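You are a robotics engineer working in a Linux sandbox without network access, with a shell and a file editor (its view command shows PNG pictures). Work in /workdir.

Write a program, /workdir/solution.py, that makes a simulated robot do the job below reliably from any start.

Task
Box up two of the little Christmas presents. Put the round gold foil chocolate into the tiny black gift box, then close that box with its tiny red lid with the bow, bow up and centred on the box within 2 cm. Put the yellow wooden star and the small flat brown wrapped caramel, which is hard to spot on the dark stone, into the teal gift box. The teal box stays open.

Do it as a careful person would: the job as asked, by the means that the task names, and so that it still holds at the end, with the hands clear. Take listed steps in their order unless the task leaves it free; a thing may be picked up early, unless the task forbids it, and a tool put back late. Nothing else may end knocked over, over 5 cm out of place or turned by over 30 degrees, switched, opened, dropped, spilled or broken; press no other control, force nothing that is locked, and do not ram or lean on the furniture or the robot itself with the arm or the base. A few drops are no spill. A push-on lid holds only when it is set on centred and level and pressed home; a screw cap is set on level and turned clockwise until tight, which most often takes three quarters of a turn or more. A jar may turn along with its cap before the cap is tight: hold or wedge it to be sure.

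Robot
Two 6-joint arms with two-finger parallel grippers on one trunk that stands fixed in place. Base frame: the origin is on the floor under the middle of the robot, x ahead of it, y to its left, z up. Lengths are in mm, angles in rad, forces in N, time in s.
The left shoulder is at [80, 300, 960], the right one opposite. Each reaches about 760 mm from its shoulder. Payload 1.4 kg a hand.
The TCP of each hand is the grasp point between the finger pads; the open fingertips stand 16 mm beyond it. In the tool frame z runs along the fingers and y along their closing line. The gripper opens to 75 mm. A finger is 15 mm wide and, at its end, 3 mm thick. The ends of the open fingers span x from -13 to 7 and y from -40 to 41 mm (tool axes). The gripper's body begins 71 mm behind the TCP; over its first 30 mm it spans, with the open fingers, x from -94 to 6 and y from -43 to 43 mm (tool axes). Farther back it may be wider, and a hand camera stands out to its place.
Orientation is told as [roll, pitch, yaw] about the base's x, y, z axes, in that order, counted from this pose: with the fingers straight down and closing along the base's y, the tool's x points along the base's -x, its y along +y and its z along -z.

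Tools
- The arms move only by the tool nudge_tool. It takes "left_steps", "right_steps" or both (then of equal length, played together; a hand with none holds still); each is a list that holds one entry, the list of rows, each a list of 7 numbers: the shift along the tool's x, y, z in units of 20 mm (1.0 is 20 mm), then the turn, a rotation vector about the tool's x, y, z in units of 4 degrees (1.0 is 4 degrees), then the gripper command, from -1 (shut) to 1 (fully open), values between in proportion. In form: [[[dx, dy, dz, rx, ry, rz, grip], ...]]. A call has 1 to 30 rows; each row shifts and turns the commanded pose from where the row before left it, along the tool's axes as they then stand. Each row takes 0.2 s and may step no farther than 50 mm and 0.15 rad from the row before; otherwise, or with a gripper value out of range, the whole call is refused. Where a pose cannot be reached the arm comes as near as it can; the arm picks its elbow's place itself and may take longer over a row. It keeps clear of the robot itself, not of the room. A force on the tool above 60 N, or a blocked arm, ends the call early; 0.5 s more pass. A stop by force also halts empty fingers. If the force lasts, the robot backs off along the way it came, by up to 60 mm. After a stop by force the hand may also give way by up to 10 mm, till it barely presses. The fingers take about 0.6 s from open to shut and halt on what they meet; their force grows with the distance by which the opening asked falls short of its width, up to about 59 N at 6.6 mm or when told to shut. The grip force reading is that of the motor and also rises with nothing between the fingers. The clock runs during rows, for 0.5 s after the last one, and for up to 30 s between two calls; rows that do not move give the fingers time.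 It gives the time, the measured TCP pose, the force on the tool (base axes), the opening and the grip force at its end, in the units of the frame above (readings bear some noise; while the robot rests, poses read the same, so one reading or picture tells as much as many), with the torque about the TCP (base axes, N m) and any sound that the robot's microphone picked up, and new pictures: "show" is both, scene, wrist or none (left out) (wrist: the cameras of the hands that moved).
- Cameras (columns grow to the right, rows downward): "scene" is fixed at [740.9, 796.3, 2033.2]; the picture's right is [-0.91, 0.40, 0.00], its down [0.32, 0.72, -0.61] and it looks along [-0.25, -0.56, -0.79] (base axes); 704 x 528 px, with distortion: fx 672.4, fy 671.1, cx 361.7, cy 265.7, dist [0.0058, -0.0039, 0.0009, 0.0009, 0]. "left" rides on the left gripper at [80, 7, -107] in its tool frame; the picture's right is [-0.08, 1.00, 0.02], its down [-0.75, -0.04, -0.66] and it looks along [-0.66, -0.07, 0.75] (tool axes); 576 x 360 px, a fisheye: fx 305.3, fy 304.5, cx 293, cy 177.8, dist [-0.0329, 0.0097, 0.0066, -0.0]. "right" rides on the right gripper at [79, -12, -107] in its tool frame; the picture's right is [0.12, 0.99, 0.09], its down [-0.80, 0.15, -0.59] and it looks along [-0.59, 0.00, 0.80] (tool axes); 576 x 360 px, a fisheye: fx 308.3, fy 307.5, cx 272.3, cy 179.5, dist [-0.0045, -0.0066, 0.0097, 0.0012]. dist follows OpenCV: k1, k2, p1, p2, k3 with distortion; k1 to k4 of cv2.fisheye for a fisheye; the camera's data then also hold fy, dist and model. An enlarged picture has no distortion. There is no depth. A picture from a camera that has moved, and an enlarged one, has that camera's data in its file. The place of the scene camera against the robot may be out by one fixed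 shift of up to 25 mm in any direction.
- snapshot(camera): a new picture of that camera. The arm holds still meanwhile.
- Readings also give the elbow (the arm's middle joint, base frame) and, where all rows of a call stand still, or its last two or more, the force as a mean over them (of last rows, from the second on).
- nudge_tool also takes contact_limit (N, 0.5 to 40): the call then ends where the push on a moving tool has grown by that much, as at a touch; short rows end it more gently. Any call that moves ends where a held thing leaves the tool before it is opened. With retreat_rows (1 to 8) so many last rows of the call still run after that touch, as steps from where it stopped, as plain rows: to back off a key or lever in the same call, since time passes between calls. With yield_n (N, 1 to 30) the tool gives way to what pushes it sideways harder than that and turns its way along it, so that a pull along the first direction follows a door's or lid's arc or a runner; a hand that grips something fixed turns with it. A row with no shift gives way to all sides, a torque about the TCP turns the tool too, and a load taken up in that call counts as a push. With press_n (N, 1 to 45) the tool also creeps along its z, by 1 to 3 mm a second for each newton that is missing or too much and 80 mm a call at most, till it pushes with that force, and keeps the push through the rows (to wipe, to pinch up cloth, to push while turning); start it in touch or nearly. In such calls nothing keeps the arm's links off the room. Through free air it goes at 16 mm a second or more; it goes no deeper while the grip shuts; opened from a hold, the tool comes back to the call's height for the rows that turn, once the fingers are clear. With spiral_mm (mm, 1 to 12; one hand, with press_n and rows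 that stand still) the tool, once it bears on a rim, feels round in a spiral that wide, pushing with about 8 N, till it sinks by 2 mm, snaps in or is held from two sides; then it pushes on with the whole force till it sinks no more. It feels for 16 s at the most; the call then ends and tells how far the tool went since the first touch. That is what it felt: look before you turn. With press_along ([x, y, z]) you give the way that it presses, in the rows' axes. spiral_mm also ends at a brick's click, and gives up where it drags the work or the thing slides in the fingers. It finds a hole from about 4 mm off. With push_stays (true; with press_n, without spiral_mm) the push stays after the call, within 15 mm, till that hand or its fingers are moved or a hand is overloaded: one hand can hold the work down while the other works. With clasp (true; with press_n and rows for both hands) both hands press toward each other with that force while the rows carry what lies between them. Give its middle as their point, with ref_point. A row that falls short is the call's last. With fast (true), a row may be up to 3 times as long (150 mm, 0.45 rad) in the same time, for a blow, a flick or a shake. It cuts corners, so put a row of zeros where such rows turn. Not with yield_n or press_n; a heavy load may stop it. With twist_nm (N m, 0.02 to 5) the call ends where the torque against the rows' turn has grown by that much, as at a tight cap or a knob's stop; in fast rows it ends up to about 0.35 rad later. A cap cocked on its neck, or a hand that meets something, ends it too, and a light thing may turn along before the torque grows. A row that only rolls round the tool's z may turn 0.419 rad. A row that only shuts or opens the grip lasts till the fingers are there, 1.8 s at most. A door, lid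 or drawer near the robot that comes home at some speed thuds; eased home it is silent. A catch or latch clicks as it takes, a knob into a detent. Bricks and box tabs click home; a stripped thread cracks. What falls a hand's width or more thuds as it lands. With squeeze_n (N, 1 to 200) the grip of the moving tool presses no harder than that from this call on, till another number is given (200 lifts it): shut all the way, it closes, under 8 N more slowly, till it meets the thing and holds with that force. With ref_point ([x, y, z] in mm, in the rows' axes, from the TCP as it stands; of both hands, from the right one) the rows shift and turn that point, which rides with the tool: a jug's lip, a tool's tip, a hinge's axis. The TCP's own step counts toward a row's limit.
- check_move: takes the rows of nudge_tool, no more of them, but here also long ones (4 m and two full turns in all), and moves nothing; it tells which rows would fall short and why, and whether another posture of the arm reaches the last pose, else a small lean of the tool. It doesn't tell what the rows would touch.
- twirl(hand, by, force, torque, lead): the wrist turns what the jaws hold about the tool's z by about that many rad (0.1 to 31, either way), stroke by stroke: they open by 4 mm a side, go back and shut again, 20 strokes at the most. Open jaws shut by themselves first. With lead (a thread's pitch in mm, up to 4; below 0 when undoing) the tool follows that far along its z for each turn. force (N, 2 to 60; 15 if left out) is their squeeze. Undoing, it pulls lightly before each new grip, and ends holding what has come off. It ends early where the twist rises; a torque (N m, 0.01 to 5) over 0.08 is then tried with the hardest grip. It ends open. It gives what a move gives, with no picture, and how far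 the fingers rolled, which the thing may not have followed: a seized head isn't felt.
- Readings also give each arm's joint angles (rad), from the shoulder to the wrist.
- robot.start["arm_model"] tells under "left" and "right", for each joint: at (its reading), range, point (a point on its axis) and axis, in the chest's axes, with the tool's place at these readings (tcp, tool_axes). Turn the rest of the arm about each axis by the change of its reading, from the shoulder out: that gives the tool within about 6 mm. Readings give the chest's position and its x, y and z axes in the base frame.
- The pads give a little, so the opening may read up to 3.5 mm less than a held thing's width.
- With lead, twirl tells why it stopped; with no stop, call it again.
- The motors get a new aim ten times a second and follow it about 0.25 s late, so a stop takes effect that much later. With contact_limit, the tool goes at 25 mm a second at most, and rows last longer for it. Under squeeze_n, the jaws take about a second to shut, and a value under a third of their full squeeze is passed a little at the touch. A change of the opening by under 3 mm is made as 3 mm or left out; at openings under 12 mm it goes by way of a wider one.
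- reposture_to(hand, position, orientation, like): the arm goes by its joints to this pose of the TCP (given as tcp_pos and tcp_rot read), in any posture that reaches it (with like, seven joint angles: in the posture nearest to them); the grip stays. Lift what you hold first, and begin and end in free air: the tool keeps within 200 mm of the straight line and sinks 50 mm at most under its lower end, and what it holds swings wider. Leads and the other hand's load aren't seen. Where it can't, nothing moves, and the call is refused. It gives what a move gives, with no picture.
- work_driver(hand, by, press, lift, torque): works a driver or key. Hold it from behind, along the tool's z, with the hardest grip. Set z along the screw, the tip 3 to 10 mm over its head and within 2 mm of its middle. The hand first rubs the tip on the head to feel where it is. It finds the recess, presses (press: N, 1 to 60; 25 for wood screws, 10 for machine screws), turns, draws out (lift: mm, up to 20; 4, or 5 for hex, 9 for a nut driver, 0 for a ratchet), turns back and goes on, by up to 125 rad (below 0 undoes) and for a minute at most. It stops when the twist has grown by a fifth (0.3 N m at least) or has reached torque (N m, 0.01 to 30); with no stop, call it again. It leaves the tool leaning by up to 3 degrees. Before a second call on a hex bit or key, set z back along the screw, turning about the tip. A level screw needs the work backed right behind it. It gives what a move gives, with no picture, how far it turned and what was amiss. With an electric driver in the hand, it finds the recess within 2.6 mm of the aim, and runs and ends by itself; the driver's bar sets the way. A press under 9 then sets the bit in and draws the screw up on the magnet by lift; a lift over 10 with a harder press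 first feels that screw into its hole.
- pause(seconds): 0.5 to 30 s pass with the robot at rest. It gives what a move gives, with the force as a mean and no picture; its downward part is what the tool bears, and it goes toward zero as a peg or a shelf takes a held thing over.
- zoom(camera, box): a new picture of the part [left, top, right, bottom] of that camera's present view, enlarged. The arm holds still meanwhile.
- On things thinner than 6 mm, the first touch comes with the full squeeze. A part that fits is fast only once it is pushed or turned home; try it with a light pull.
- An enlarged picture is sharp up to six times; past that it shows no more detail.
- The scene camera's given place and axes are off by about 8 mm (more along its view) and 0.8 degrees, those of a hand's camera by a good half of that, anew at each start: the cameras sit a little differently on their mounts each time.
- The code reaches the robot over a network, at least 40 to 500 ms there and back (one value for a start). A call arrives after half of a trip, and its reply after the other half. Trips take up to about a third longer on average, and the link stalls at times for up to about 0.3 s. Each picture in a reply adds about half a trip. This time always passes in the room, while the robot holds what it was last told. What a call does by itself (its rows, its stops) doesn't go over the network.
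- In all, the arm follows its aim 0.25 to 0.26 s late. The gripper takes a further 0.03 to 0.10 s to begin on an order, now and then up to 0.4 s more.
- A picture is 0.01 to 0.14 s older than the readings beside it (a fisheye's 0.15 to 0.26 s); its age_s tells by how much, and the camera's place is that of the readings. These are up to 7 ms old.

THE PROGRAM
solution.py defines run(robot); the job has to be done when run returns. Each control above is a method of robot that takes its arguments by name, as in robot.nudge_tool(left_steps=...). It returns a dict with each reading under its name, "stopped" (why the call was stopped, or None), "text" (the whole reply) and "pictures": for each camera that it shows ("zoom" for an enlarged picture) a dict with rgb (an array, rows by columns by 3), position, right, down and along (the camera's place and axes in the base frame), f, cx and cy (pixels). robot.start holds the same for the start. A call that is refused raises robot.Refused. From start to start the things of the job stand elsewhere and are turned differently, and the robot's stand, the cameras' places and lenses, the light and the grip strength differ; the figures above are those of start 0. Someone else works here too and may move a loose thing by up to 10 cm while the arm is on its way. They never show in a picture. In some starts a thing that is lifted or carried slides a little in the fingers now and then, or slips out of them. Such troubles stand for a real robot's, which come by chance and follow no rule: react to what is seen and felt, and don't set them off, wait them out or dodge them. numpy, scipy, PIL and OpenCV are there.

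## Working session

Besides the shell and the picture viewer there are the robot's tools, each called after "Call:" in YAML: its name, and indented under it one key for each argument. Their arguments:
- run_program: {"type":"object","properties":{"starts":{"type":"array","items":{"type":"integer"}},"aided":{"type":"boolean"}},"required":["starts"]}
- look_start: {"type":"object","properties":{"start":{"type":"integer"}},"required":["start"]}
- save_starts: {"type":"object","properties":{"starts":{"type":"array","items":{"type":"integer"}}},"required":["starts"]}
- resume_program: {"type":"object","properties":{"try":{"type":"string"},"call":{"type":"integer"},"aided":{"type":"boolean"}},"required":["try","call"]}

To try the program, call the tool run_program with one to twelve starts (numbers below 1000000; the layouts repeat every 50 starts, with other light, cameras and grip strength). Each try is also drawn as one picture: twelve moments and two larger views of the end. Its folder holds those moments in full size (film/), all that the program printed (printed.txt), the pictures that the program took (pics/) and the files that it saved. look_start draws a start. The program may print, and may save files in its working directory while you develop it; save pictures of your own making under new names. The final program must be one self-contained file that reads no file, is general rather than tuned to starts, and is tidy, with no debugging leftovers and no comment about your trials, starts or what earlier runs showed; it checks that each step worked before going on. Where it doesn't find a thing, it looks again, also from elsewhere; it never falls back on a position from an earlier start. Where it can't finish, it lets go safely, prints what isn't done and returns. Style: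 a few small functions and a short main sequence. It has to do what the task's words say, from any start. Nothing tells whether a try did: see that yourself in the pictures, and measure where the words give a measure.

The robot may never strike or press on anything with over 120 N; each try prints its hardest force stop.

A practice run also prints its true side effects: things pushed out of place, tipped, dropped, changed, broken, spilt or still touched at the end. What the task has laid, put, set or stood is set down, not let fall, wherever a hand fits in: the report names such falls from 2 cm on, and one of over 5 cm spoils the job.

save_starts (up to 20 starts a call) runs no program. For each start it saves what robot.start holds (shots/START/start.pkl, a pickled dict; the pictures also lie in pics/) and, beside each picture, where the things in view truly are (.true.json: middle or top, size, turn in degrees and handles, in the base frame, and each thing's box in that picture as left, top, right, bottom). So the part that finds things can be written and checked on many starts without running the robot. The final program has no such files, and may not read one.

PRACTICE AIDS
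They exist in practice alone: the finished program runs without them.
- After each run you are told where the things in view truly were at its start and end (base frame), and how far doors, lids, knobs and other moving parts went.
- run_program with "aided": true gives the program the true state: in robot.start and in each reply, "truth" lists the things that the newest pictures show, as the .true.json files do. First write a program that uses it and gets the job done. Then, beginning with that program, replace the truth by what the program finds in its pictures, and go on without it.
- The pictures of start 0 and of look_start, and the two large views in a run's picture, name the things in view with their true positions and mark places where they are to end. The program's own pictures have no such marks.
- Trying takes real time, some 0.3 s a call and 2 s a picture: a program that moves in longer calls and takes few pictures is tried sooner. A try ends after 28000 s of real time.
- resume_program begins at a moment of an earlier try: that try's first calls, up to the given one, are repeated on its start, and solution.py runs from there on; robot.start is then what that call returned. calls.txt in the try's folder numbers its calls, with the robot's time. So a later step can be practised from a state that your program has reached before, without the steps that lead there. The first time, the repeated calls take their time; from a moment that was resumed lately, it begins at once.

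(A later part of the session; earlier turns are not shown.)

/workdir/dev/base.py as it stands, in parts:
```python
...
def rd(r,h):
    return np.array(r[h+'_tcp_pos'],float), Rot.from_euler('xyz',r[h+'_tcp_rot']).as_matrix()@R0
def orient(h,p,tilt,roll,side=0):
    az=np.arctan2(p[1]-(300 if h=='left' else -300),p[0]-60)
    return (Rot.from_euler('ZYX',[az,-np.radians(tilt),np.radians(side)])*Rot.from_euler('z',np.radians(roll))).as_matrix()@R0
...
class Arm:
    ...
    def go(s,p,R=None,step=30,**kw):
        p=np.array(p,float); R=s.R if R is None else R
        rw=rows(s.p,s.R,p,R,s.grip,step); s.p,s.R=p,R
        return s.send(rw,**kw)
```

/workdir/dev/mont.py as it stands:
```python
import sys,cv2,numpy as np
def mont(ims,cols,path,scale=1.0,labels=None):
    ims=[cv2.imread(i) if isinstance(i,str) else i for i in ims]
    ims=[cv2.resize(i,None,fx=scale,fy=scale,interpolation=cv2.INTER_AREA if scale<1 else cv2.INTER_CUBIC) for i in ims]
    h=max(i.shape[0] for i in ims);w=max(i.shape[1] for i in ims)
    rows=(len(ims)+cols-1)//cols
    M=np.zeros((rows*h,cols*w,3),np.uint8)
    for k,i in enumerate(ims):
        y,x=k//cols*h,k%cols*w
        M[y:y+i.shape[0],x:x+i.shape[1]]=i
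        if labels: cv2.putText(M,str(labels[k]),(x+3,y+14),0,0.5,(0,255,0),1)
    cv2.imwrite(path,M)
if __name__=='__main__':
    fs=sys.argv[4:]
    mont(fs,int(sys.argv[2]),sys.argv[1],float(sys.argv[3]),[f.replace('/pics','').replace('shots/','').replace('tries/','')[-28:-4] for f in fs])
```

```bash
cd /workdir; grep -n "^right t" runs/005_start3/printed.txt | sed -n 4,38p | cut -c1-130; python3 -c "
import pickle
L=pickle.load(open('runs/005_start3/log.pkl','rb'))
print([ (k,v) for k,v in L[1][0].items() if k not in L[0][0]])
print(L[1][0]['text'][-900:])
"; python3 dev/mont.py view/a.png 3 1 runs/005_start3/pics/0[0-9][1-9]*.png
```

```text
25:right t4.7 cmd [ 450. -300. 1000.] err [-0.5  3.8  3.1] [-0.2 -0.3 -0.1] F [-9.0, 0.0, -4.3] gap 74.9 0.1
26:right t5.4 cmd [ 450. -300. 1000.] err [-0.4  3.5  3.2] [-0.2 -0.3 -0.1] F [-5.1, 0.5, -2.9] gap 74.9 0.1
27:right t6.3 cmd [ 450. -300. 1000.] err [-0.4  3.5  3.2] [-0.2 -0.3 -0.1] F [-5.7, 0.8, -2.3] gap 74.9 0.0
28:right t7.0 cmd [ 452. -300. 1000.] err [0.2 2.8 2.9] [-0.2 -0.3 -0.1] F [-2.5, 0.6, -1.5] gap 74.9 0.0
29:right t7.8 cmd [ 454. -300. 1000.] err [0.5 2.1 2.2] [-0.1 -0.2 -0.2] F [-8.0, 0.4, -2.8] gap 74.9 0.1
30:right t8.6 cmd [ 456. -300. 1000.] err [0.5 1.6 2.5] [-0.1 -0.3 -0.2] F [-6.5, 0.8, -3.1] gap 74.9 0.1
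31:right t9.3 cmd [ 458. -300. 1000.] err [-0.3  2.   2.7] [-0.1 -0.3 -0.2] F [-5.6, 0.1, -2.8] gap 74.9 0.0
32:right t10.1 cmd [ 460. -300. 1000.] err [-0.2  1.1  2.6] [-0.1 -0.2 -0.1] F [-4.5, 0.4, -2.0] gap 74.9 0.0
33:right t10.8 cmd [ 458. -300. 1000.] err [1.2 0.9 0.5] [-0.1 -0.  -0.1] F [3.3, 0.1, 2.3] gap 74.9 0.0
34:right t11.6 cmd [ 456. -300. 1000.] err [ 2.2  1.3 -0.7] [-0.1  0.3 -0.1] F [6.9, 0.4, 3.5] gap 74.9 0.1
35:right t12.3 cmd [ 454. -300. 1000.] err [ 1.3  0.9 -4.3] [-0.1  1.1 -0.2] F [5.4, -0.3, 2.4] gap 74.9 0.3
36:right t13.1 cmd [ 452. -300. 1000.] err [ 1.1  1.  -4.2] [-0.1  1.  -0.1] F [5.8, -0.4, 2.5] gap 74.9 0.1
37:right t13.9 cmd [ 450. -300. 1000.] err [ 0.6  0.8 -4.2] [-0.1  1.  -0.1] F [5.4, 0.6, 2.7] gap 74.9 0.0
38:right t14.6 cmd [ 448. -300. 1000.] err [ 2.2  0.7 -4.2] [-0.1  1.  -0.2] F [6.2, 0.9, 2.5] gap 74.9 0.1
39:right t15.4 cmd [ 446. -300. 1000.] err [ 0.6  0.9 -4.7] [-0.1  1.  -0.2] F [6.8, 0.0, 2.7] gap 74.9 0.0
40:right t16.1 cmd [ 444. -300. 1000.] err [ 1.   0.4 -4.1] [-0.1  1.  -0.2] F [5.5, 0.6, 2.0] gap 74.9 0.0
41:right t16.9 cmd [ 447. -300. 1000.] err [-0.5  0.2 -1.8] [-0.1  0.5 -0.1] F [-3.2, 0.5, -2.1] gap 74.9 0.1
42:right t17.7 cmd [ 450. -300. 1000.] err [-0.3  0.   2.8] [-0.1 -0.4 -0.1] F [-5.2, 0.1, -2.3] gap 74.9 0.2
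43:right t18.4 cmd [ 450. -298. 1000.] err [-0.3 -1.5  2.9] [-0.1 -0.4 -0.1] F [-4.6, 0.9, -2.1] gap 74.9 0.0
44:right t19.2 cmd [ 450. -296. 1000.] err [ 0.  -1.6  2. ] [-0.1 -0.3 -0. ] F [-4.3, -1.0, -2.0] gap 74.9 0.2
45:right t20.0 cmd [ 450. -294. 1000.] err [-0.1 -1.4  2.1] [-0.1 -0.2 -0. ] F [-3.8, -1.1, -1.3] gap 74.9 0.0
46:right t20.7 cmd [ 450. -292. 1000.] err [-0.2 -0.9  2.3] [ 0.  -0.2  0. ] F [4.3, -0.8, 2.2] gap 74.9 0.0
47:right t21.5 cmd [ 450. -290. 1000.] err [-0.1 -0.8  2. ] [ 0.  -0.2  0. ] F [-4.1, -0.1, -0.8] gap 74.9 0.1
48:right t22.2 cmd [ 450. -292. 1000.] err [-0.1  0.3  2.1] [ 0.1 -0.2 -0.1] F [-2.4, -0.2, -1.0] gap 74.9 0.1
49:right t23.0 cmd [ 450. -294. 1000.] err [-0.2  0.9  2.3] [-0.  -0.2 -0.2] F [-0.7, -0.3, 0.2] gap 74.9 0.0
50:right t23.8 cmd [ 450. -296. 1000.] err [-0.3  2.1  2.1] [-0.  -0.2 -0.2] F [-4.4, 0.3, -1.7] gap 74.9 0.1
51:right t24.5 cmd [ 450. -298. 1000.] err [-0.1  1.2  2.3] [-0.  -0.2 -0.2] F [-2.2, 0.9, -1.5] gap 74.9 0.0
52:right t25.3 cmd [ 450. -300. 1000.] err [-0.3  1.2  2.1] [-0.1 -0.2 -0.2] F [-0.4, 1.2, 0.9] gap 74.9 0.0
53:right t26.1 cmd [ 450. -302. 1000.] err [0.1 0.3 2. ] [-0.1 -0.2 -0.2] F [-2.8, 1.6, -1.4] gap 74.9 0.0
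54:right t26.8 cmd [ 450. -304. 1000.] err [-0.1  0.2  2. ] [-0.2 -0.2 -0.2] F [-5.0, 0.5, -3.0] gap 74.9 0.1
55:right t27.6 cmd [ 450. -306. 1000.] err [0.1 0.5 1.8] [-0.2 -0.2 -0.2] F [-4.9, 0.0, -1.1] gap 74.9 0.0
56:right t28.3 cmd [ 450. -303. 1000.] err [ 0.1 -1.3  1.8] [-0.2 -0.2 -0.2] F [0.7, -0.2, 1.6] gap 74.9 0.1
57:right t29.1 cmd [ 450. -300. 1000.] err [ 0.3 -3.   1.9] [-0.2 -0.2 -0.2] F [-1.9, -0.5, -1.7] gap 74.9 0.1
58:right t29.8 cmd [ 450. -300. 1002.] err [-0.2 -2.1  1.2] [-0.2 -0.1 -0.2] F [-6.5, 0.1, -2.0] gap 74.9 0.1
59:right t30.6 cmd [ 450. -300. 1004.] err [-1.  -2.2  0. ] [-0.2 -0.  -0.2] F [-4.8, -0.1, -2.6] gap 74.9 0.1
[('right hand out of reach, approached as far as the arm can', 'row 4 (row 4: joint 4 at its end (1 is at the shoulder); short by 18.0 mm and 0.035 rad)')]
_s: 42.7
left_tcp_pos: [306.1, 300.7, 884.8]
left_tcp_rot: [0.007, -0.003, -0.005]
left_ft_force: [0.8, -0.4, 0.8]
left_moment: [0.0, 0.0, 0.01]
left_finger_gap: 74.9
left_grip_force: 0.1
left_joint angles: [0.002, 0.138, 0.0, 2.066, 0.935, 1.578, -0.003]
left_elbow: [115.8, 300.0, 1221.8]
right_tcp_pos: [501.5, -386.1, 1000.5]
right_tcp_rot: [-0.006, -0.237, -0.18]
right_ft_force: [-7.4, 1.1, -4.7]
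right_moment: [-0.09, -0.34, 0.01]
right_finger_gap: 74.9
right_grip_force: 0.1
right_joint angles: [-0.19, 0.759, 0.0, 0.675, 1.471, 1.573, -0.01]
right_elbow: [257.8, -338.1, 1151.9]
right hand out of reach, approached as far as the arm can: row 4 (row 4: joint 4 at its end (1 is at the shoulder); short by 18.0 mm and 0.035 rad)
right joints allow a turn about the tool's z of: [2.094, -2.094]
chest position: [-0.1, -0.1, 959.9]
chest axes: [[1.0, 0.0, 0.0], [0.0, 1.0, 0.0], [0.0, 0.0, 1.0]]
```

View /workdir/view/a.png

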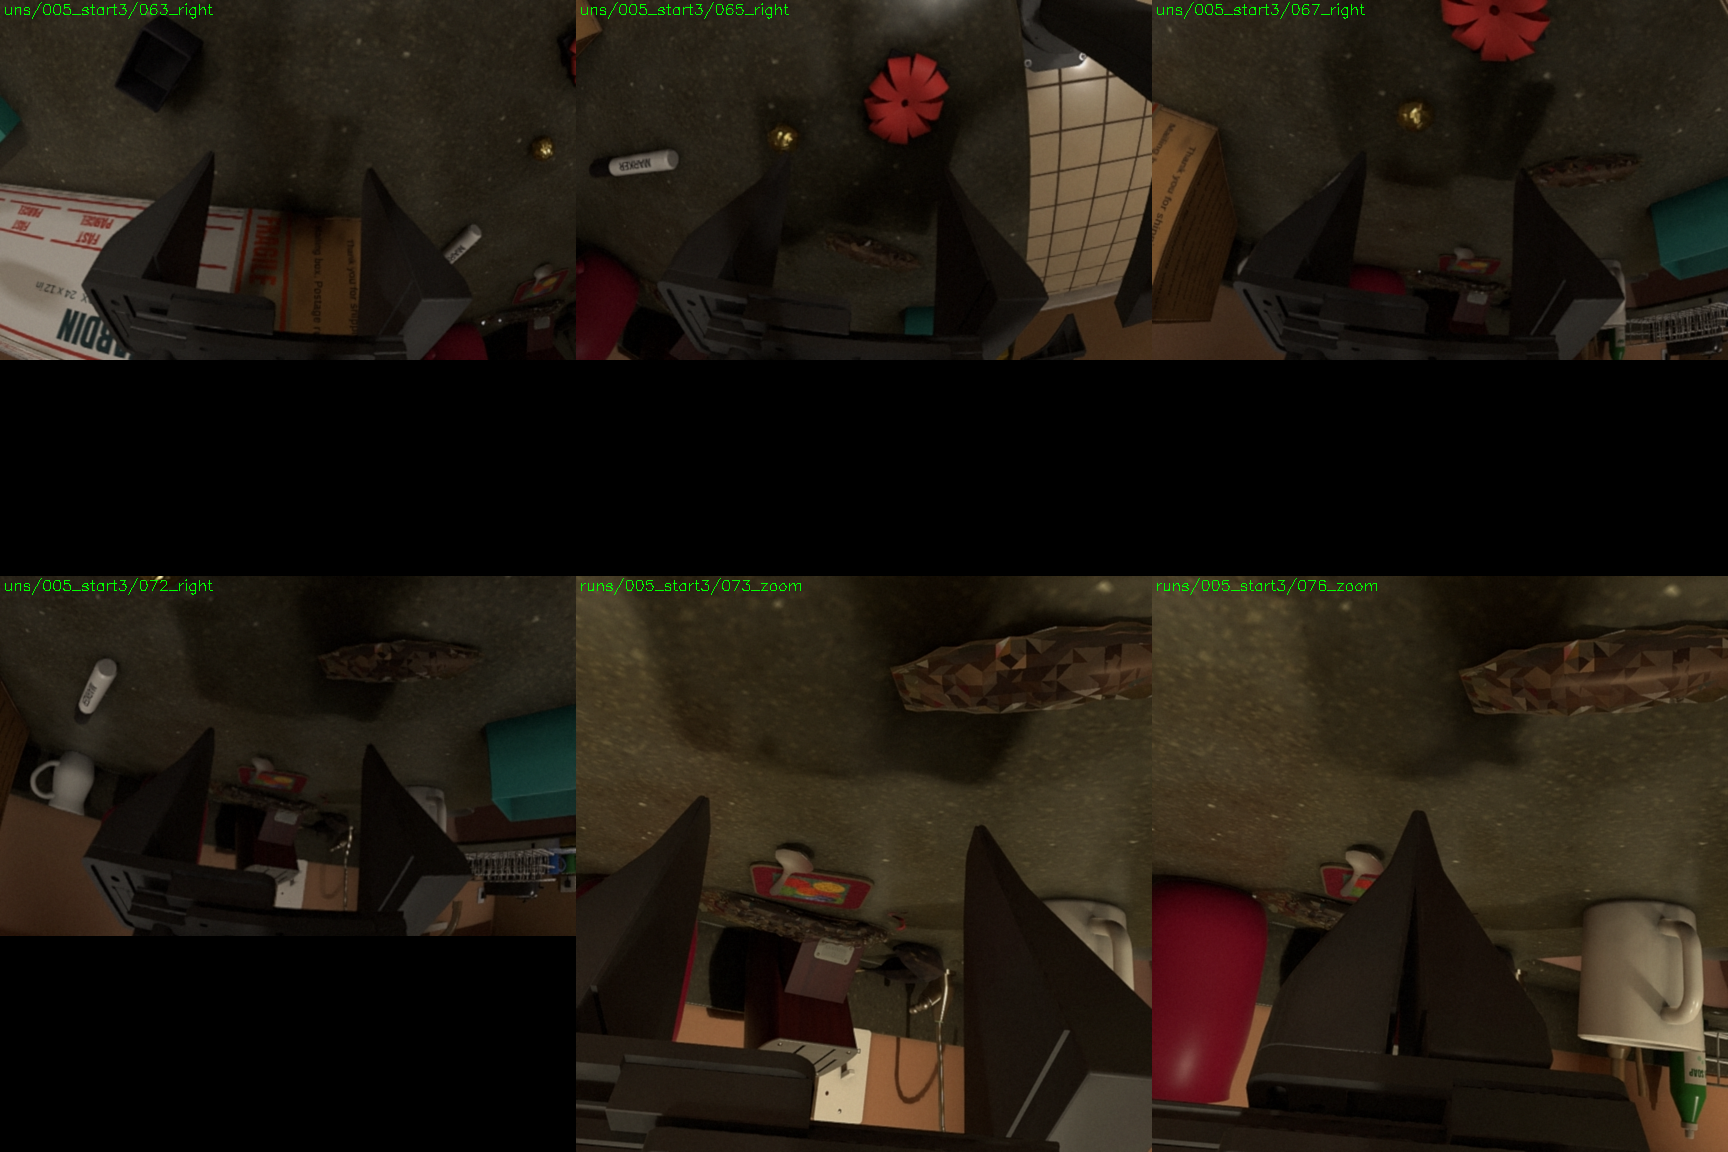

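```bash
cd /workdir; cat >> dev/base.py <<'E'
def ik(h,p,R):
    "joint angles (yaw, shoulder, elbow, pitch, side, roll) and stretch"
    p=np.asarray(p,float); x,z=R[...,0],R[...,2]
    W=p-44*x-166.3*z-[60,300 if h=='left' else -300,960]
    az=np.arctan2(W[...,1],W[...,0]); e=np.stack([np.cos(az),np.sin(az),0*az],-1); n=np.stack([-np.sin(az),np.cos(az),0*az],-1)
    tilt=np.arctan2((z*e).sum(-1),-z[...,2]); side=np.arcsin((z*n).sum(-1))
    r=np.hypot(W[...,0],W[...,1])-20-74*np.sin(tilt); hh=W[...,2]+74*np.cos(tilt); d=np.hypot(r,hh)
    bend=np.arccos(np.clip((d*d-264**2-252.2**2)/(2*264*252.2),-1,1))
    q2=np.arctan2(r,hh)-np.arctan2(252.2*np.sin(bend),264+252.2*np.cos(bend)); q4=bend+0.2402
    ax=-(e*np.cos(tilt)[...,None]); ax[...,2]=-np.sin(tilt)
    roll=np.arctan2((np.cross(ax,x)*z).sum(-1),(ax*x).sum(-1))
    return np.stack([az,q2,q4,np.pi-tilt-q2-q4,side,roll,d],-1)
def proj(P,X):
    d=np.asarray(X,float)-P['position']; z=d@P['along']
    return np.stack([P['cx']+P['f']*(d@P['right'])/z,P['cy']+P.get('fy',P['f'])*(d@P['down'])/z],-1)
def szoom(robot,X,k=6):
    u,v=proj(robot.start['pictures']['scene'],X); w,h=704/k,528/k
    l=np.clip(u-w/2,0,704-w); t=np.clip(v-h/2,0,528-h)
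    return robot.zoom(camera='scene',box=[int(l),int(t),int(l+w),int(t+h)])['pictures']['zoom']
def mosaic(robot,k=4):
    P=robot.start['pictures']['scene']
    g=np.stack(np.meshgrid(np.arange(370,800,10),np.arange(-520,521,10),[910]),-1).reshape(-1,3)
    uv=proj(P,g); out=[]
    for i in range(k):
        for j in range(k):
            b=[i*704//k,j*528//k,(i+1)*704//k,(j+1)*528//k]
            if ((uv>b[:2])&(uv<b[2:])).all(1).sum()>20: out.append(robot.zoom(camera='scene',box=b)['pictures']['zoom'])
    return out
def park(a):
    s=1 if a.h=='left' else -1
    a.go([a.p[0],a.p[1],max(a.p[2],1010)])
    p=[170,s*470,1010]; a.go(p,orient(a.h,p,0,0))
E
cp dev/base.py solution.py; cat >> solution.py <<'E'
def run(robot):
    a=Arm(robot,'right'); b=Arm(robot,'left'); log={'start':robot.start,'w':[]}
    park(a); park(b)
    log['scene']=robot.snapshot(camera='scene')
    log['mosaic']=mosaic(robot)
    for arm,L in [(a,[([440,-330,990],10,0),([500,-400,980],20,0),([480,-280,980],10,40),([520,-280,990],30,0),([520,-280,980],20,-90),([520,-280,980],20,90),([560,-100,1000],40,0),([620,-120,970],45,0),([470,-90,980],15,0),([480,-300,950],5,0)]),
                  (b,[([440,400,1000],10,0),([520,330,980],20,0),([520,330,980],20,70),([560,300,980],40,0),([520,200,1050],30,0),([500,-20,1050],40,0)])]:
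        for p,t,r in L:
            R=orient(arm.h,p,t,r); arm.go(p,R)
            print(ik(arm.h,*rd(arm.r,arm.h)).round(3),arm.r[arm.h+'_joint angles'])
            s=robot.snapshot(camera=arm.h)['pictures'][arm.h]
            z=robot.zoom(camera=arm.h,box=[108,0,468,360])['pictures']['zoom']
            log['w'].append((arm.h,arm.r,s,z))
        for bx in ([0,0,576,360],[60,0,516,200]):
            z=robot.zoom(camera=arm.h,box=bx)['pictures']['zoom']; print({k:(v.shape if k=='rgb' else v) for k,v in z.items()})
        if arm is b: arm.go([400,300,1040],orient(arm.h,[400,300,0],20,0))
        else: arm.go([420,-300,1010],orient(arm.h,[400,-300,0],20,0))
        park(arm)
    p=np.array([370,60,1030.]); c=robot.start['pictures']['scene']['position']
    y=(c-p)/np.linalg.norm(c-p); z=np.array([0,0,-1.])+y[2]*y; z/=np.linalg.norm(z); x=np.cross(y,z)
    a.go([330,-200,1020],orient('right',[330,-200,0],15,0))
    log['f']=[]
    for R,g in [(np.c_[x,y,z],1),(np.c_[-y,x,z],1),(np.c_[-y,x,z],-0.36)]:
        print(ik('right',p,R).round(2))
        a.grip=g; a.go(p,R); a.go(p,R); log['f'].append((a.r,szoom(robot,p-z*60,2.5),szoom(robot,p-z*25,6)))
    pickle.dump(log,open('log.pkl','wb'))
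E
```

```text
(no output)
```

Call:
run_program:
  starts: [3]
  aided: true

```text
start 3: the program ran to its end; ended at 75 s after 83 calls; force stops 0; side effects: none; picture: runs/006_start3/film.png
truly, at the start (base frame, mm): foil chocolate middle [530.0, -177.0, 919.0], turned -47.0 degrees; small gift box middle [498.0, -419.0, 924.0], turned 139.0 degrees; lid with a bow middle [442.0, -177.0, 920.0], turned 48.0 degrees; wooden star middle [445.0, 259.0, 919.0], turned 51.0 degrees; gift box middle [487.0, 126.0, 942.0], turned 76.0 degrees; wrapped caramel middle [516.0, -48.0, 920.0], turned 66.0 degrees; front packing tape middle [619.0, -409.0, 996.0], turned -95.0 degrees; marker pen middle [695.0, -217.0, 919.0], turned -105.0 degrees; top kitchen chest drawer middle [657.0, -114.0, 779.0], slid to 0.0 (shut 0.0, open 585.0); mug middle [681.0, 182.0, 960.0], turned -154.0 degrees; marker cap middle [744.0, -232.0, 919.0], turned -105.0 degrees
truly, at the end (base frame, mm): foil chocolate middle [530.0, -177.0, 919.0], turned -47.0 degrees; small gift box middle [498.0, -419.0, 924.0], turned 139.0 degrees; lid with a bow middle [442.0, -177.0, 920.0], turned 48.0 degrees; wooden star middle [445.0, 259.0, 919.0], turned 51.0 degrees; gift box middle [487.0, 126.0, 942.0], turned 76.0 degrees; wrapped caramel middle [516.0, -48.0, 920.0], turned 66.0 degrees; mug middle [681.0, 182.0, 960.0], turned -154.0 degrees; teaspoon middle [792.0, -11.0, 916.0], turned -166.0 degrees; top kitchen chest drawer middle [657.0, -114.0, 779.0], slid to 0.0 (shut 0.0, open 585.0); marker pen middle [695.0, -217.0, 919.0], turned -105.0 degrees
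truly, parts that move: top kitchen chest drawer slides from 0 (shut) to 585 (open) mm: 0 at the start, 0 to 0 on the way, 0 at the end; second kitchen chest drawer slides from 0 (shut) to 585 (open) mm: 0 at the start, 0 to 0 on the way, 0 at the end
 t51.6 cmd [560. 300. 980.] err [ 0.2  2.7 -4.7] [0.3 0.9 0.7] F [7.1, 0.8, 1.8] gap 74.9 0.0
[ 2.00000e-03  4.34000e-01  1.41700e+00  6.09000e-01  1.00000e-02
 -4.00000e-03  4.29424e+02] [-0.003, 0.433, 0.0, 1.419, 0.607, 1.58, 0.002]
left t53.3 cmd [ 520.  200. 1050.] err [-1.3  3.1  1.7] [-0.1 -0.4  0.4] F [-10.7, 2.9, -6.4] gap 74.9 0.1
[-2.08000e-01  5.15000e-01  9.25000e-01  1.17100e+00  1.00000e-03
 -1.00000e-03  4.86257e+02] [0.209, 0.517, 0.0, 0.923, 1.171, 1.573, 0.002]
left t55.7 cmd [ 500.  -20. 1050.] err [0.9 5.  5.2] [-0.3 -0.5  0.5] F [3.4, -1.7, 3.1] gap 74.9 0.0
[ -0.62    0.695   0.692   1.046   0.     -0.    503.064] [0.621, 0.693, 0.0, 0.696, 1.044, 1.571, 0.0]
{'position': array([ 399. ,   61.9, 1084.1]), 'right': array([0.6599, 0.7411, 0.1236]), 'down': array([ 0.0122, -0.1751,  0.9845]), 'along': array([ 0.7512, -0.6481, -0.1246]), 'f': 153.1, 'cx': 328.2, 'cy': 247.4, 'age_s': 0.199, 'rgb': (576, 576, 3)}
{'position': array([ 399. ,   61.9, 1084.1]), 'right': array([0.6599, 0.7411, 0.1235]), 'down': array([ 0.0123, -0.1751,  0.9845]), 'along': array([ 0.7512, -0.6482, -0.1246]), 'f': 260.8, 'cx': 301.2, 'cy': 387.0, 'age_s': 0.212, 'rgb': (576, 576, 3)}
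left t59.0 cmd [ 400.  300. 1040.] err [ 3.1  1.9 -2.9] [ 0.1 -0.3 -0.1] F [6.0, -0.6, 4.5] gap 74.9 0.2
left t59.8 cmd [ 400.  300. 1040.] err [ 3.1  2.  -2.9] [ 0.1 -0.3  0. ] F [3.4, -0.6, 2.0] gap 74.9 0.0
left t62.3 cmd [ 170.  470. 1010.] err [1.9 1.  0. ] [ 0.2 -0.4  0.1] F [-0.4, -2.6, -0.7] gap 74.9 0.0
right t65.3 cmd [ 330. -200. 1020.] err [-4.5 -0.9 -1.1] [ 0.3  0.6 -0.2] F [-3.7, -1.8, -3.1] gap 74.9 0.1
[6.800e-01 2.900e-01 1.500e+00 7.100e-01 2.900e-01 1.200e+00 4.173e+02]
right t67.7 cmd [ 370.   60. 1030.] err [-0.6 -4.7  0.8] [-0.4  0.1 -0.1] F [-2.0, -2.0, -0.3] gap 74.9 0.2
right t68.4 cmd [ 370.   60. 1030.] err [-0.9 -4.5  0.9] [-0.4  0.1 -0.1] F [-1.4, -0.8, 1.8] gap 74.9 0.1
[ 8.1000e-01  3.5000e-01  1.3100e+00  8.1000e-01  2.1000e-01 -2.6000e-01
  4.4385e+02]
right t72.0 cmd [ 370.   60. 1030.] err [ 0.9  0.8 -1.2] [-0.1  0.6 -0.2] F [2.2, 1.1, 1.6] gap 74.9 0.1
right t72.7 cmd [ 370.   60. 1030.] err [ 0.9  0.7 -1.2] [-0.1  0.6 -0.2] F [2.7, 2.0, 1.8] gap 74.9 0.1
[ 8.1000e-01  3.5000e-01  1.3100e+00  8.1000e-01  2.1000e-01 -2.6000e-01
  4.4385e+02]
right t74.3 cmd [ 370.   60. 1030.] err [ 1.3  0.4 -1.3] [-0.3  0.5 -0.1] F [2.9, 2.1, 1.3] gap 24.0 0.0
right t75.0 cmd [ 370.   60. 1030.] err [ 1.3  0.4 -1.3] [-0.3  0.5 -0.1] F [3.2, 2.3, 2.3] gap 24.0 0.0
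```

```bash
cd /workdir; python3 -c "
import pickle,sys,numpy as np
sys.path.insert(0,'dev')
from mont import mont
L=pickle.load(open('runs/006_start3/log.pkl','rb'))
g=lambda p:(255*(p['rgb'][...,::-1]/255.)**0.6).astype(np.uint8)
mont([g(p) for f in L['f'] for p in f[1:]],2,'view/a.png')
print(len(L['mosaic']))
"
```

```text
7
```

View /workdir/view/a.png

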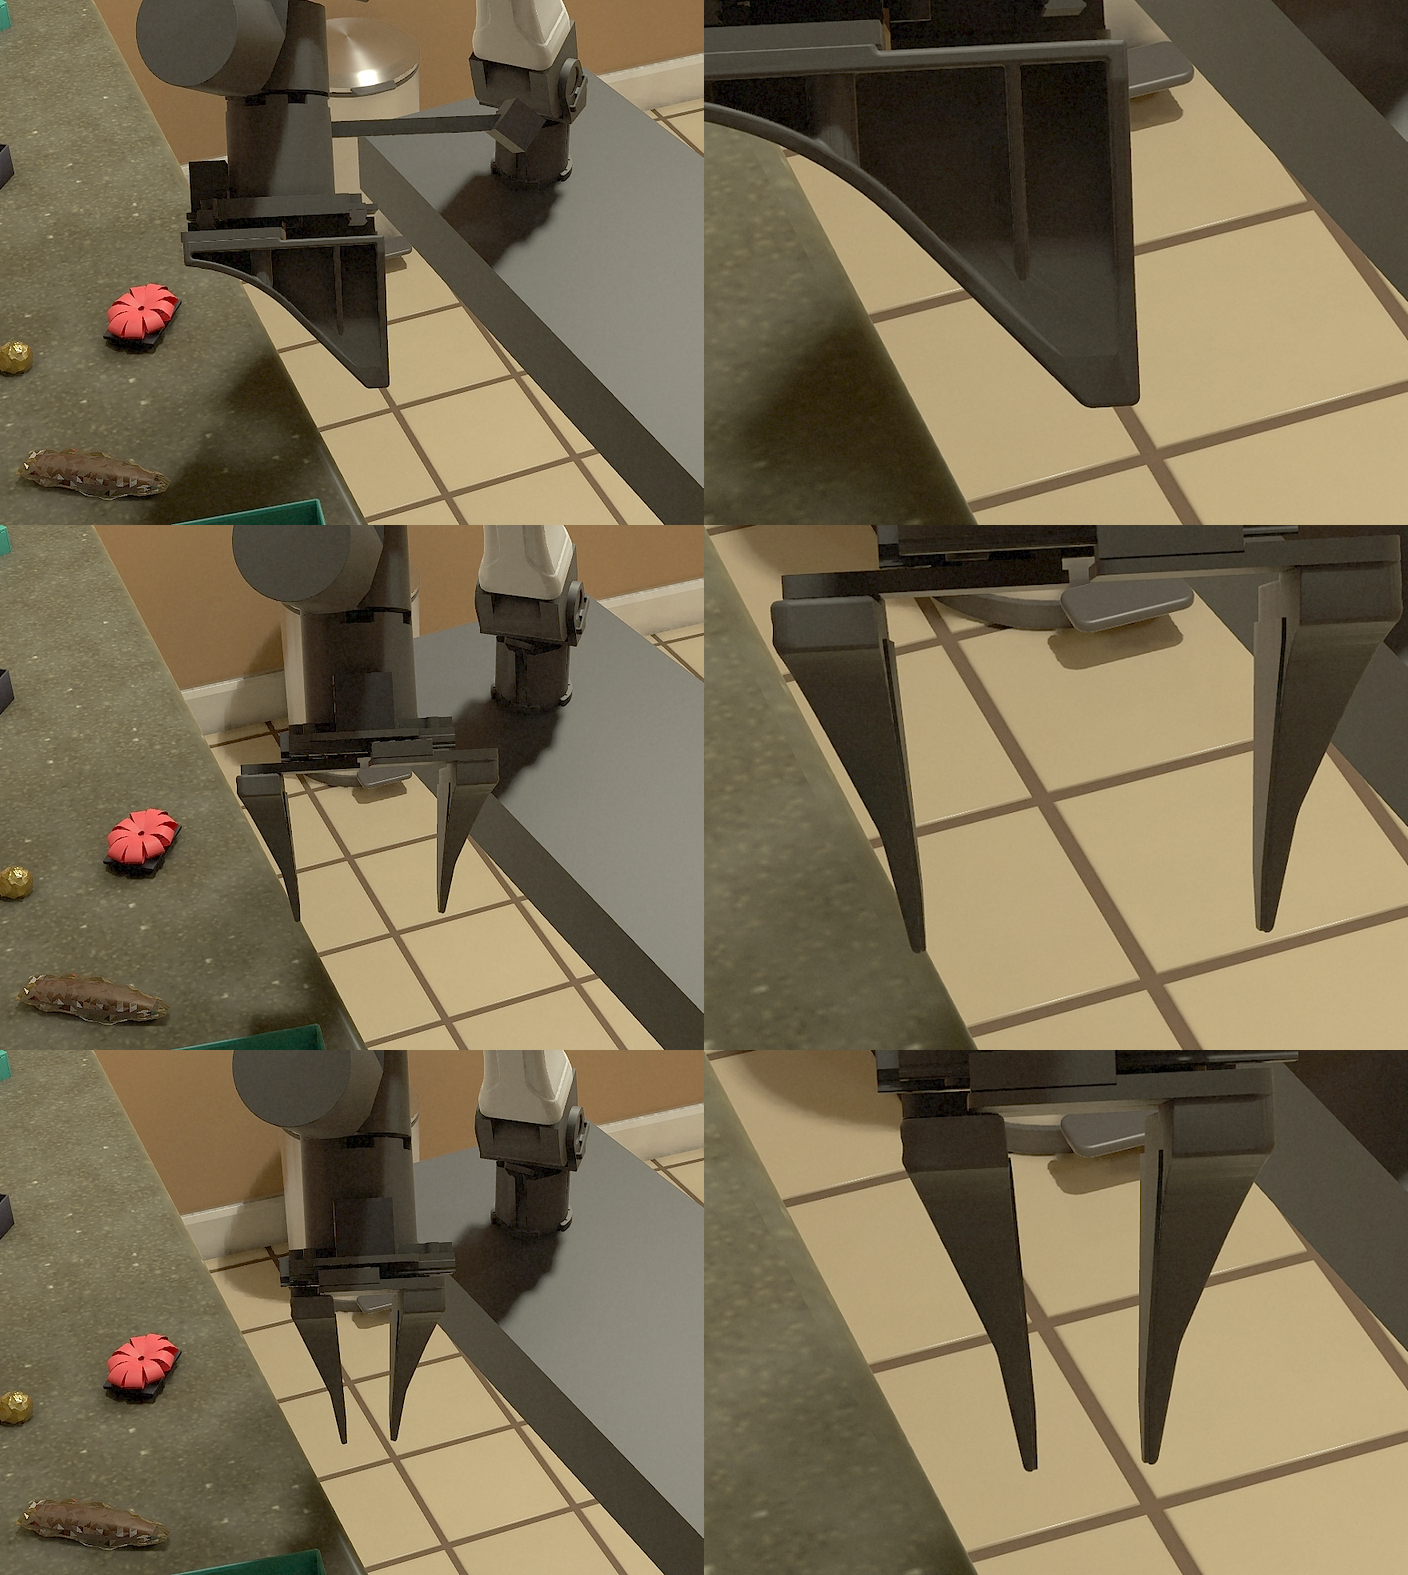

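```bash
cd /workdir; cat > dev/reg1.py <<'E'
import pickle,sys,numpy as np,cv2,time
sys.path.insert(0,'dev')
from base import *
from mont import mont
L=pickle.load(open('runs/006_start3/log.pkl','rb'))
def ortho(P,x0,y0,nx,ny,res,z):
    X,Y=np.meshgrid(x0+res*np.arange(nx),y0+res*np.arange(ny),indexing='ij')
    G=np.stack([X,Y,0*X+z],-1); uv=proj(P,G).astype(np.float32)
    h,w=P['rgb'].shape[:2]
    ok=((G-P['position'])@P['along']>10)&(uv[...,0]>=0)&(uv[...,1]>=0)&(uv[...,0]<=w-1)&(uv[...,1]<=h-1)
    return cv2.remap(P['rgb'],uv,None,cv2.INTER_LINEAR,borderMode=cv2.BORDER_REPLICATE),ok
M=np.zeros((700,1600,3),np.uint8)
for P in L['mosaic']:
    o,ok=ortho(P,330,-560,700,1600,0.7,911); M[ok]=o[ok]
g=lambda a:(255*(a[...,::-1]/255.)**0.6).astype(np.uint8)
W=[]
for h,r,s,z in L['w'][:12]:
    p=z['position']; o,ok=ortho(z,p[0]-40,p[1]-140,400,400,0.7,911); o[~ok]=0; W.append(g(o))
cv2.imwrite('view/a.png',np.vstack([g(M),np.hstack(W[:4]),np.hstack(W[6:10])]))
E
python3 dev/reg1.py
```

```text
(no output)
```

View /workdir/view/a.png

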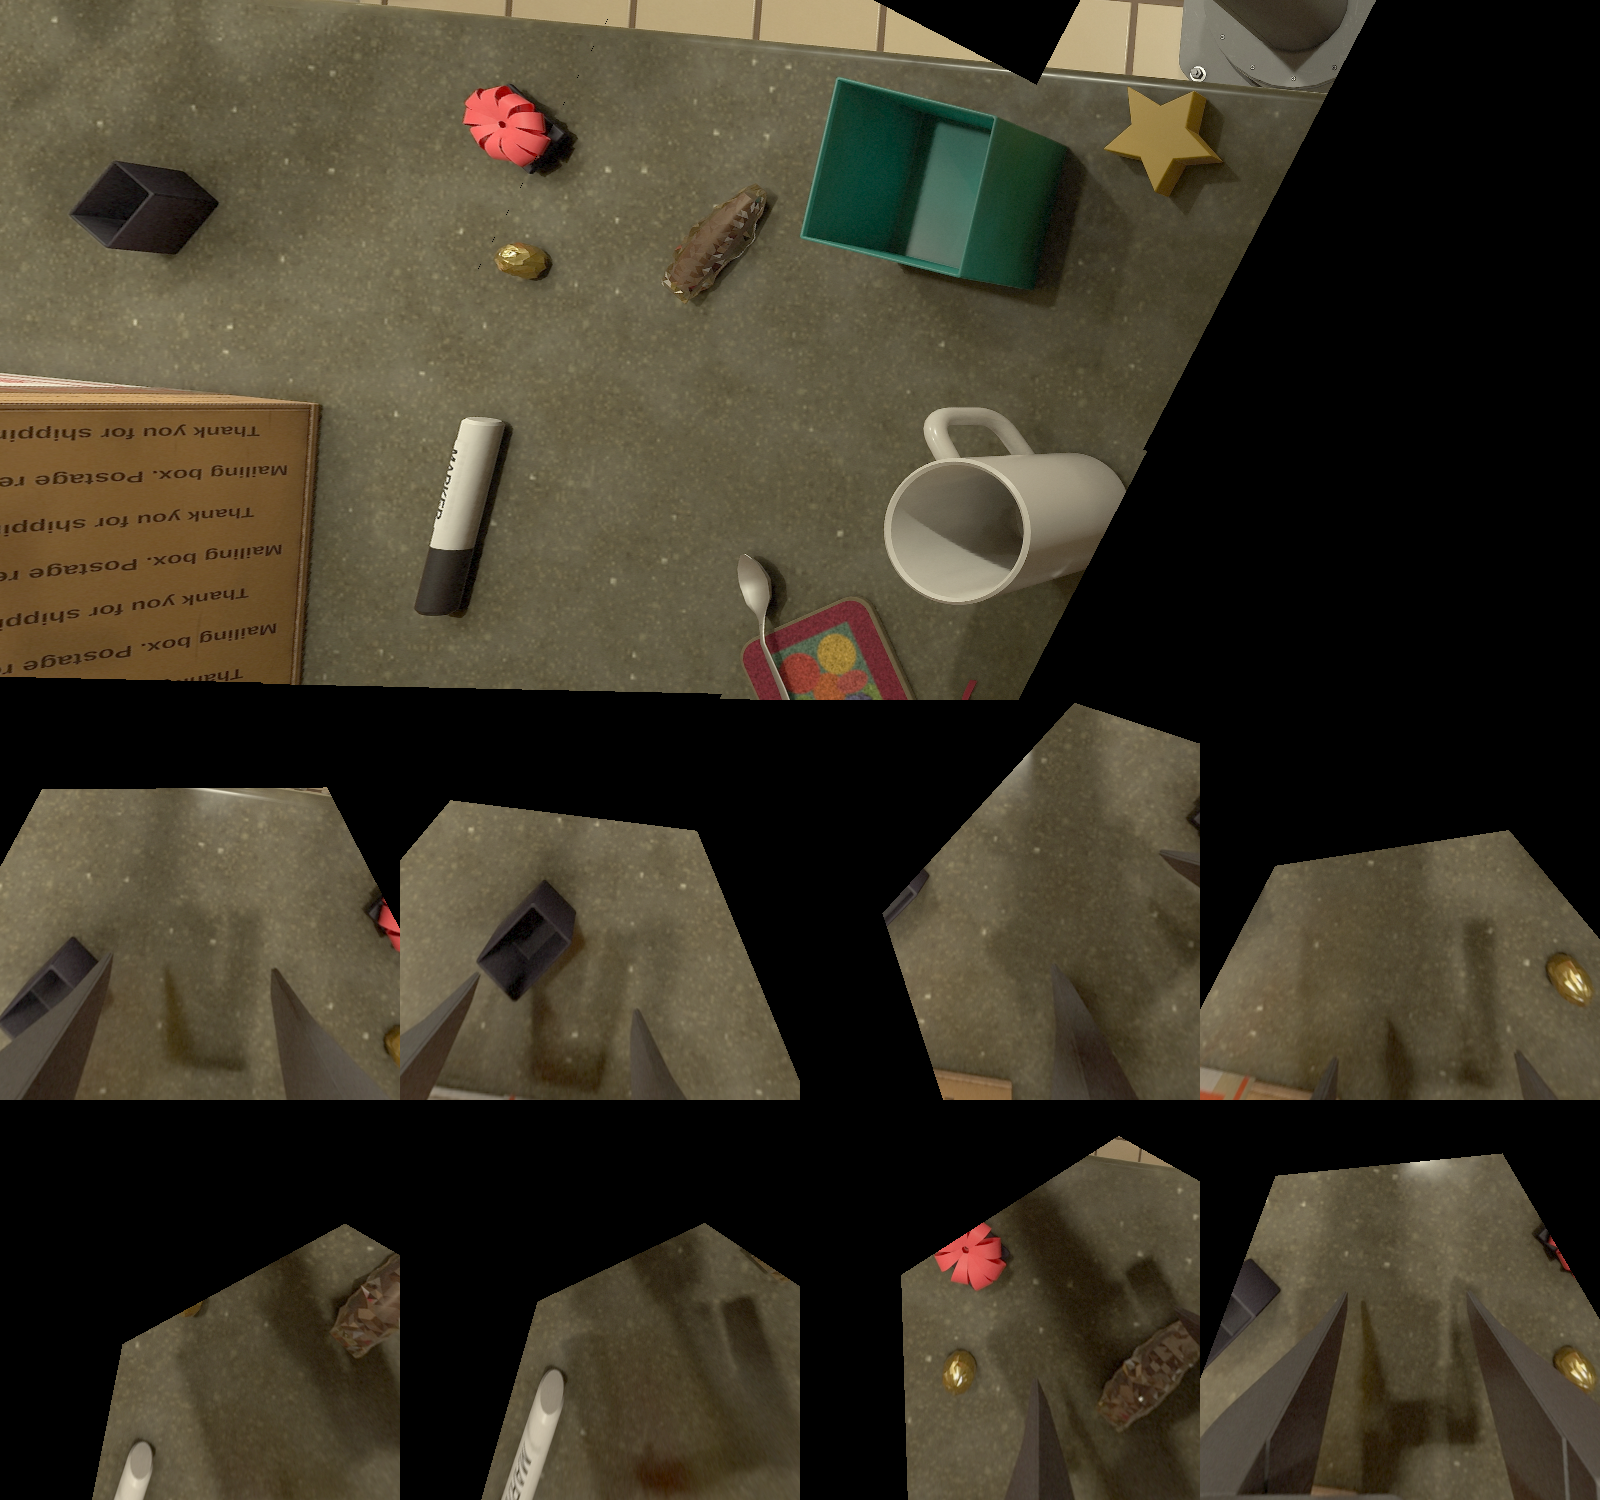

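```bash
cd /workdir; cat > dev/reg2.py <<'E'
import pickle,sys,numpy as np,cv2,time
sys.path.insert(0,'dev')
from base import *
from scipy.optimize import least_squares
np.set_printoptions(suppress=True,precision=1,linewidth=170)
RES=0.7
def ortho(P,x0,y0,nx,ny,res,z):
    X,Y=np.meshgrid(x0+res*np.arange(nx),y0+res*np.arange(ny),indexing='ij')
    G=np.stack([X,Y,0*X+z],-1); uv=proj(P,G).astype(np.float32)
    h,w=P['rgb'].shape[:2]
    ok=((G-P['position'])@P['along']>10)&(uv[...,0]>=0)&(uv[...,1]>=0)&(uv[...,0]<=w-1)&(uv[...,1]<=h-1)
    return cv2.remap(P['rgb'],uv,None,cv2.INTER_LINEAR,borderMode=cv2.BORDER_REPLICATE),ok
def grain(rgb,ok):
    g=np.log(rgb.astype(np.float32).mean(2)+6)
    b=cv2.GaussianBlur(g,(0,0),1.0)-cv2.GaussianBlur(g,(0,0),3.5)
    b/=np.sqrt(cv2.GaussianBlur(b*b,(0,0),5))+0.004
    return b*ok
def axes(P): return np.c_[P['right'],P['down'],P['along']]
def moved(P,v):
    A=Rot.from_rotvec(v[3:]).as_matrix()@axes(P)
    return dict(P,position=P['position']+v[:3],right=A[:,0],down=A[:,1],along=A[:,2])
def match(P,G,zt,search,half=24):
    c=P['position']+P['along']*120
    i0,j0=int((c[0]-330)/RES)-200,int((c[1]+560)/RES)-200
    o,ok=ortho(P,330+i0*RES,-560+j0*RES,400,400,RES,zt); g=grain(o,ok); out=[]
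    for i in range(half,400-half,half):
        for j in range(half,400-half,half):
            if ok[i-half:i+half,j-half:j+half].mean()<0.9: continue
            a,b=max(i0+i-half-search,0),max(j0+j-half-search,0)
            S=G[a:max(0,i0+i+half+search),b:max(0,j0+j+half+search)]
            if min(S.shape)<2*half+3: continue
            T=g[i-half:i+half,j-half:j+half]
            m=cv2.matchTemplate(S,T,cv2.TM_CCORR)/T.size
            _,v,_,(x,y)=cv2.minMaxLoc(m)
            if 0<x<m.shape[1]-1 and 0<y<m.shape[0]-1 and v>0.1:
                dy=0.5*(m[y-1,x]-m[y+1,x])/(m[y-1,x]+m[y+1,x]-2*v); dx=0.5*(m[y,x-1]-m[y,x+1])/(m[y,x-1]+m[y,x+1]-2*v)
                out.append([330+(a+y+dy+half)*RES,-560+(b+x+dx+half)*RES,330+(i0+i)*RES,-560+(j0+j)*RES,v])
    return np.array(out)
def register(P,G,zt):
    for search,tol in ((80,3),(14,1.2),(5,0.8)):
        m=match(P,G,zt,search)
        if len(m)<6: return None,0,0
        H,inl=(cv2.estimateAffine2D(m[:,2:4].copy(),m[:,:2].copy(),ransacReprojThreshold=tol,maxIters=20000) if search>20 else cv2.findHomography(m[:,2:4],m[:,:2],cv2.RANSAC,tol))
        n=len(m); m=m[inl.ravel()>0]; print(' %d/%d %.2f'%(len(m),n,m[:,4].mean()),end='')
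        uv=proj(P,np.c_[m[:,2:4],np.full(len(m),zt)]); X=np.c_[m[:,:2],np.full(len(m),zt)]
        r=least_squares(lambda v:np.r_[(proj(moved(P,v),X)-uv).ravel(),v[:3]/30,v[3:]/0.1],np.zeros(6),loss='soft_l1',x_scale=[1,1,1,.01,.01,.01])
        P=moved(P,r.x)
    return P,np.std(r.fun),np.linalg.inv(r.jac.T@r.jac)*np.var(r.fun)
if __name__=='__main__':
  L=pickle.load(open(sys.argv[1]+'/log.pkl','rb')); zt=float(sys.argv[2])
  M=np.zeros((800,1600,3),np.uint8); OK=np.zeros((800,1600),bool)
  for P in L['mosaic']:
    o,ok=ortho(P,330,-560,800,1600,RES,zt); M[ok]=o[ok]; OK|=ok
  G=grain(M,cv2.erode(OK.astype(np.uint8),np.ones((9,9)))).astype(np.float32)
  for h,r,s,z in L['w']:
    t=time.time(); Q,e,C=register(z,G,zt)
    if Q is None: print('fail'); continue
    p,R=rd(r,h); D=axes(Q)@axes(z).T; pt=Q['position']+D@(p-z['position'])
    rv=np.degrees(Rot.from_matrix(D).as_rotvec())
    print('',h[0],p,'dp',pt-p,'rot',rv,'tool',R.T@rv,'res %.2f'%e,np.sqrt(np.diag(C))[:3],'%.1fs'%(time.time()-t))
E
python3 dev/reg2.py runs/006_start3 911
```

```text
 113/142 0.38 129/144 0.58 129/133 0.58 r [ 439.2 -330.3  991.2] dp [-26.6 -12.5  13. ] rot [1.2 1.6 3.7] tool [-1.7  1.7 -3.5] res 1.15 [0.5 0.6 0.5] 0.2s
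 88/130 0.40 118/129 0.50 116/121 0.50 r [ 496.4 -398.4  980.7] dp [-26.2  -9.3   9.1] rot [1.4 2.4 4.3] tool [-2.2  2.6 -3.8] res 1.21 [0.4 0.4 0.6] 0.2s
 111/135 0.43 130/134 0.57 130/131 0.57 r [ 478.4 -280.2  982.3] dp [-25.8 -14.4  10.6] rot [0.8 1.8 3.9] tool [-2.3  0.3 -3.7] res 1.07 [0.5 0.5 0.3] 0.2s
 113/122 0.40 123/123 0.56 123/123 0.56 r [ 519.7 -277.6  984.9] dp [-26.2  -9.8   4.8] rot [-0.5  1.9  4.2] tool [-1.7  2.  -3.8] res 0.85 [0.2 0.3 0.3] 0.2s
 104/143 0.35 138/144 0.51 139/140 0.51 r [ 522.5 -278.4  975.6] dp [-19.8  -7.8  10.1] rot [0.2 3.5 3.9] tool [ 3.5  1.7 -3.6] res 0.85 [0.3 0.3 0.2] 0.2s
 92/139 0.42 120/135 0.47 121/122 0.48 r [ 519.6 -280.3  974.3] dp [-23.6 -14.8   6. ] rot [-0.9  2.3  3.6] tool [-2.4 -0.4 -3.7] res 1.25 [0.6 0.6 0.5] 0.2s
 70/100 0.34 92/101 0.52 93/96 0.52 r [ 556.6 -101.1 1001.8] dp [-23.7 -14.1   1.8] rot [-2.5  1.2  3.4] tool [-0.7  2.  -3.8] res 0.49 [0.1 0.2 0.2] 0.1s
 60/106 0.30 96/101 0.48 101/102 0.48 r [ 616.7 -117.4  973.5] dp [-23.6 -11.   -1.7] rot [-2.7  1.7  3.7] tool [-1.2  2.4 -4. ] res 0.66 [0.1 0.2 0.2] 0.1s
 84/127 0.35 113/126 0.46 115/117 0.46 r [469.3 -88.3 981. ] dp [-23.8 -15.1   9.8] rot [-1.3  1.2  3.8] tool [-0.4  1.7 -3.8] res 0.70 [0.3 0.3 0.2] 0.2s
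 86/135 0.31 123/136 0.50 122/128 0.50 r [ 479.2 -298.7  949.1] dp [-22.7 -11.5  12.9] rot [1.5 1.8 4.2] tool [-1.8  1.7 -4. ] res 1.26 [0.4 0.5 0.4] 0.2s
 25/54 0.37 29/35 0.36 30/34 0.36 l [ 439.4  399.7 1001.4] dp [-28.5   1.1  13. ] rot [ 0.7  1.1 -0.7] tool [-0.9  0.9  0.8] res 0.29 [0.4 0.6 0.6] 0.2s
 48/73 0.44 52/52 0.45 53/53 0.45 l [518.  330.3 983.7] dp [-27.    2.5   9.6] rot [ 1.1  1.7 -0.6] tool [-1.   1.6  1. ] res 0.20 [0.1 0.2 0.2] 0.2s
 16/46 0.35 24/24 0.36 25/25 0.35 l [520.9 329.6 974.3] dp [-20.   -3.1   7.1] rot [-0.4  2.3 -0.8] tool [-2.   1.3  0.7] res 0.19 [0.3 0.5 0.3] 0.2s
 39/64 0.42 47/48 0.42 47/47 0.42 l [560.2 302.7 975.3] dp [-27.2   3.7   2.4] rot [ 1.3  2.  -0.2] tool [-1.   1.9  1. ] res 0.16 [0.1 0.1 0.1] 0.1s
 34/77 0.43 38/62 0.43 37/48 0.44 l [ 518.7  203.1 1051.7] dp [-27.6   2.2   8.9] rot [ 2.   1.5 -0.4] tool [-1.2  1.8  1.1] res 0.37 [0.5 0.8 0.5] 0.1s
 38/44 0.49 45/50 0.56 47/49 0.54 l [ 500.9  -15.  1055.2] dp [-26.8   3.4   4.6] rot [ 3.1  1.2 -0.2] tool [-1.2  2.7  1.3] res 0.23 [0.3 0.3 0.3] 0.1s
```

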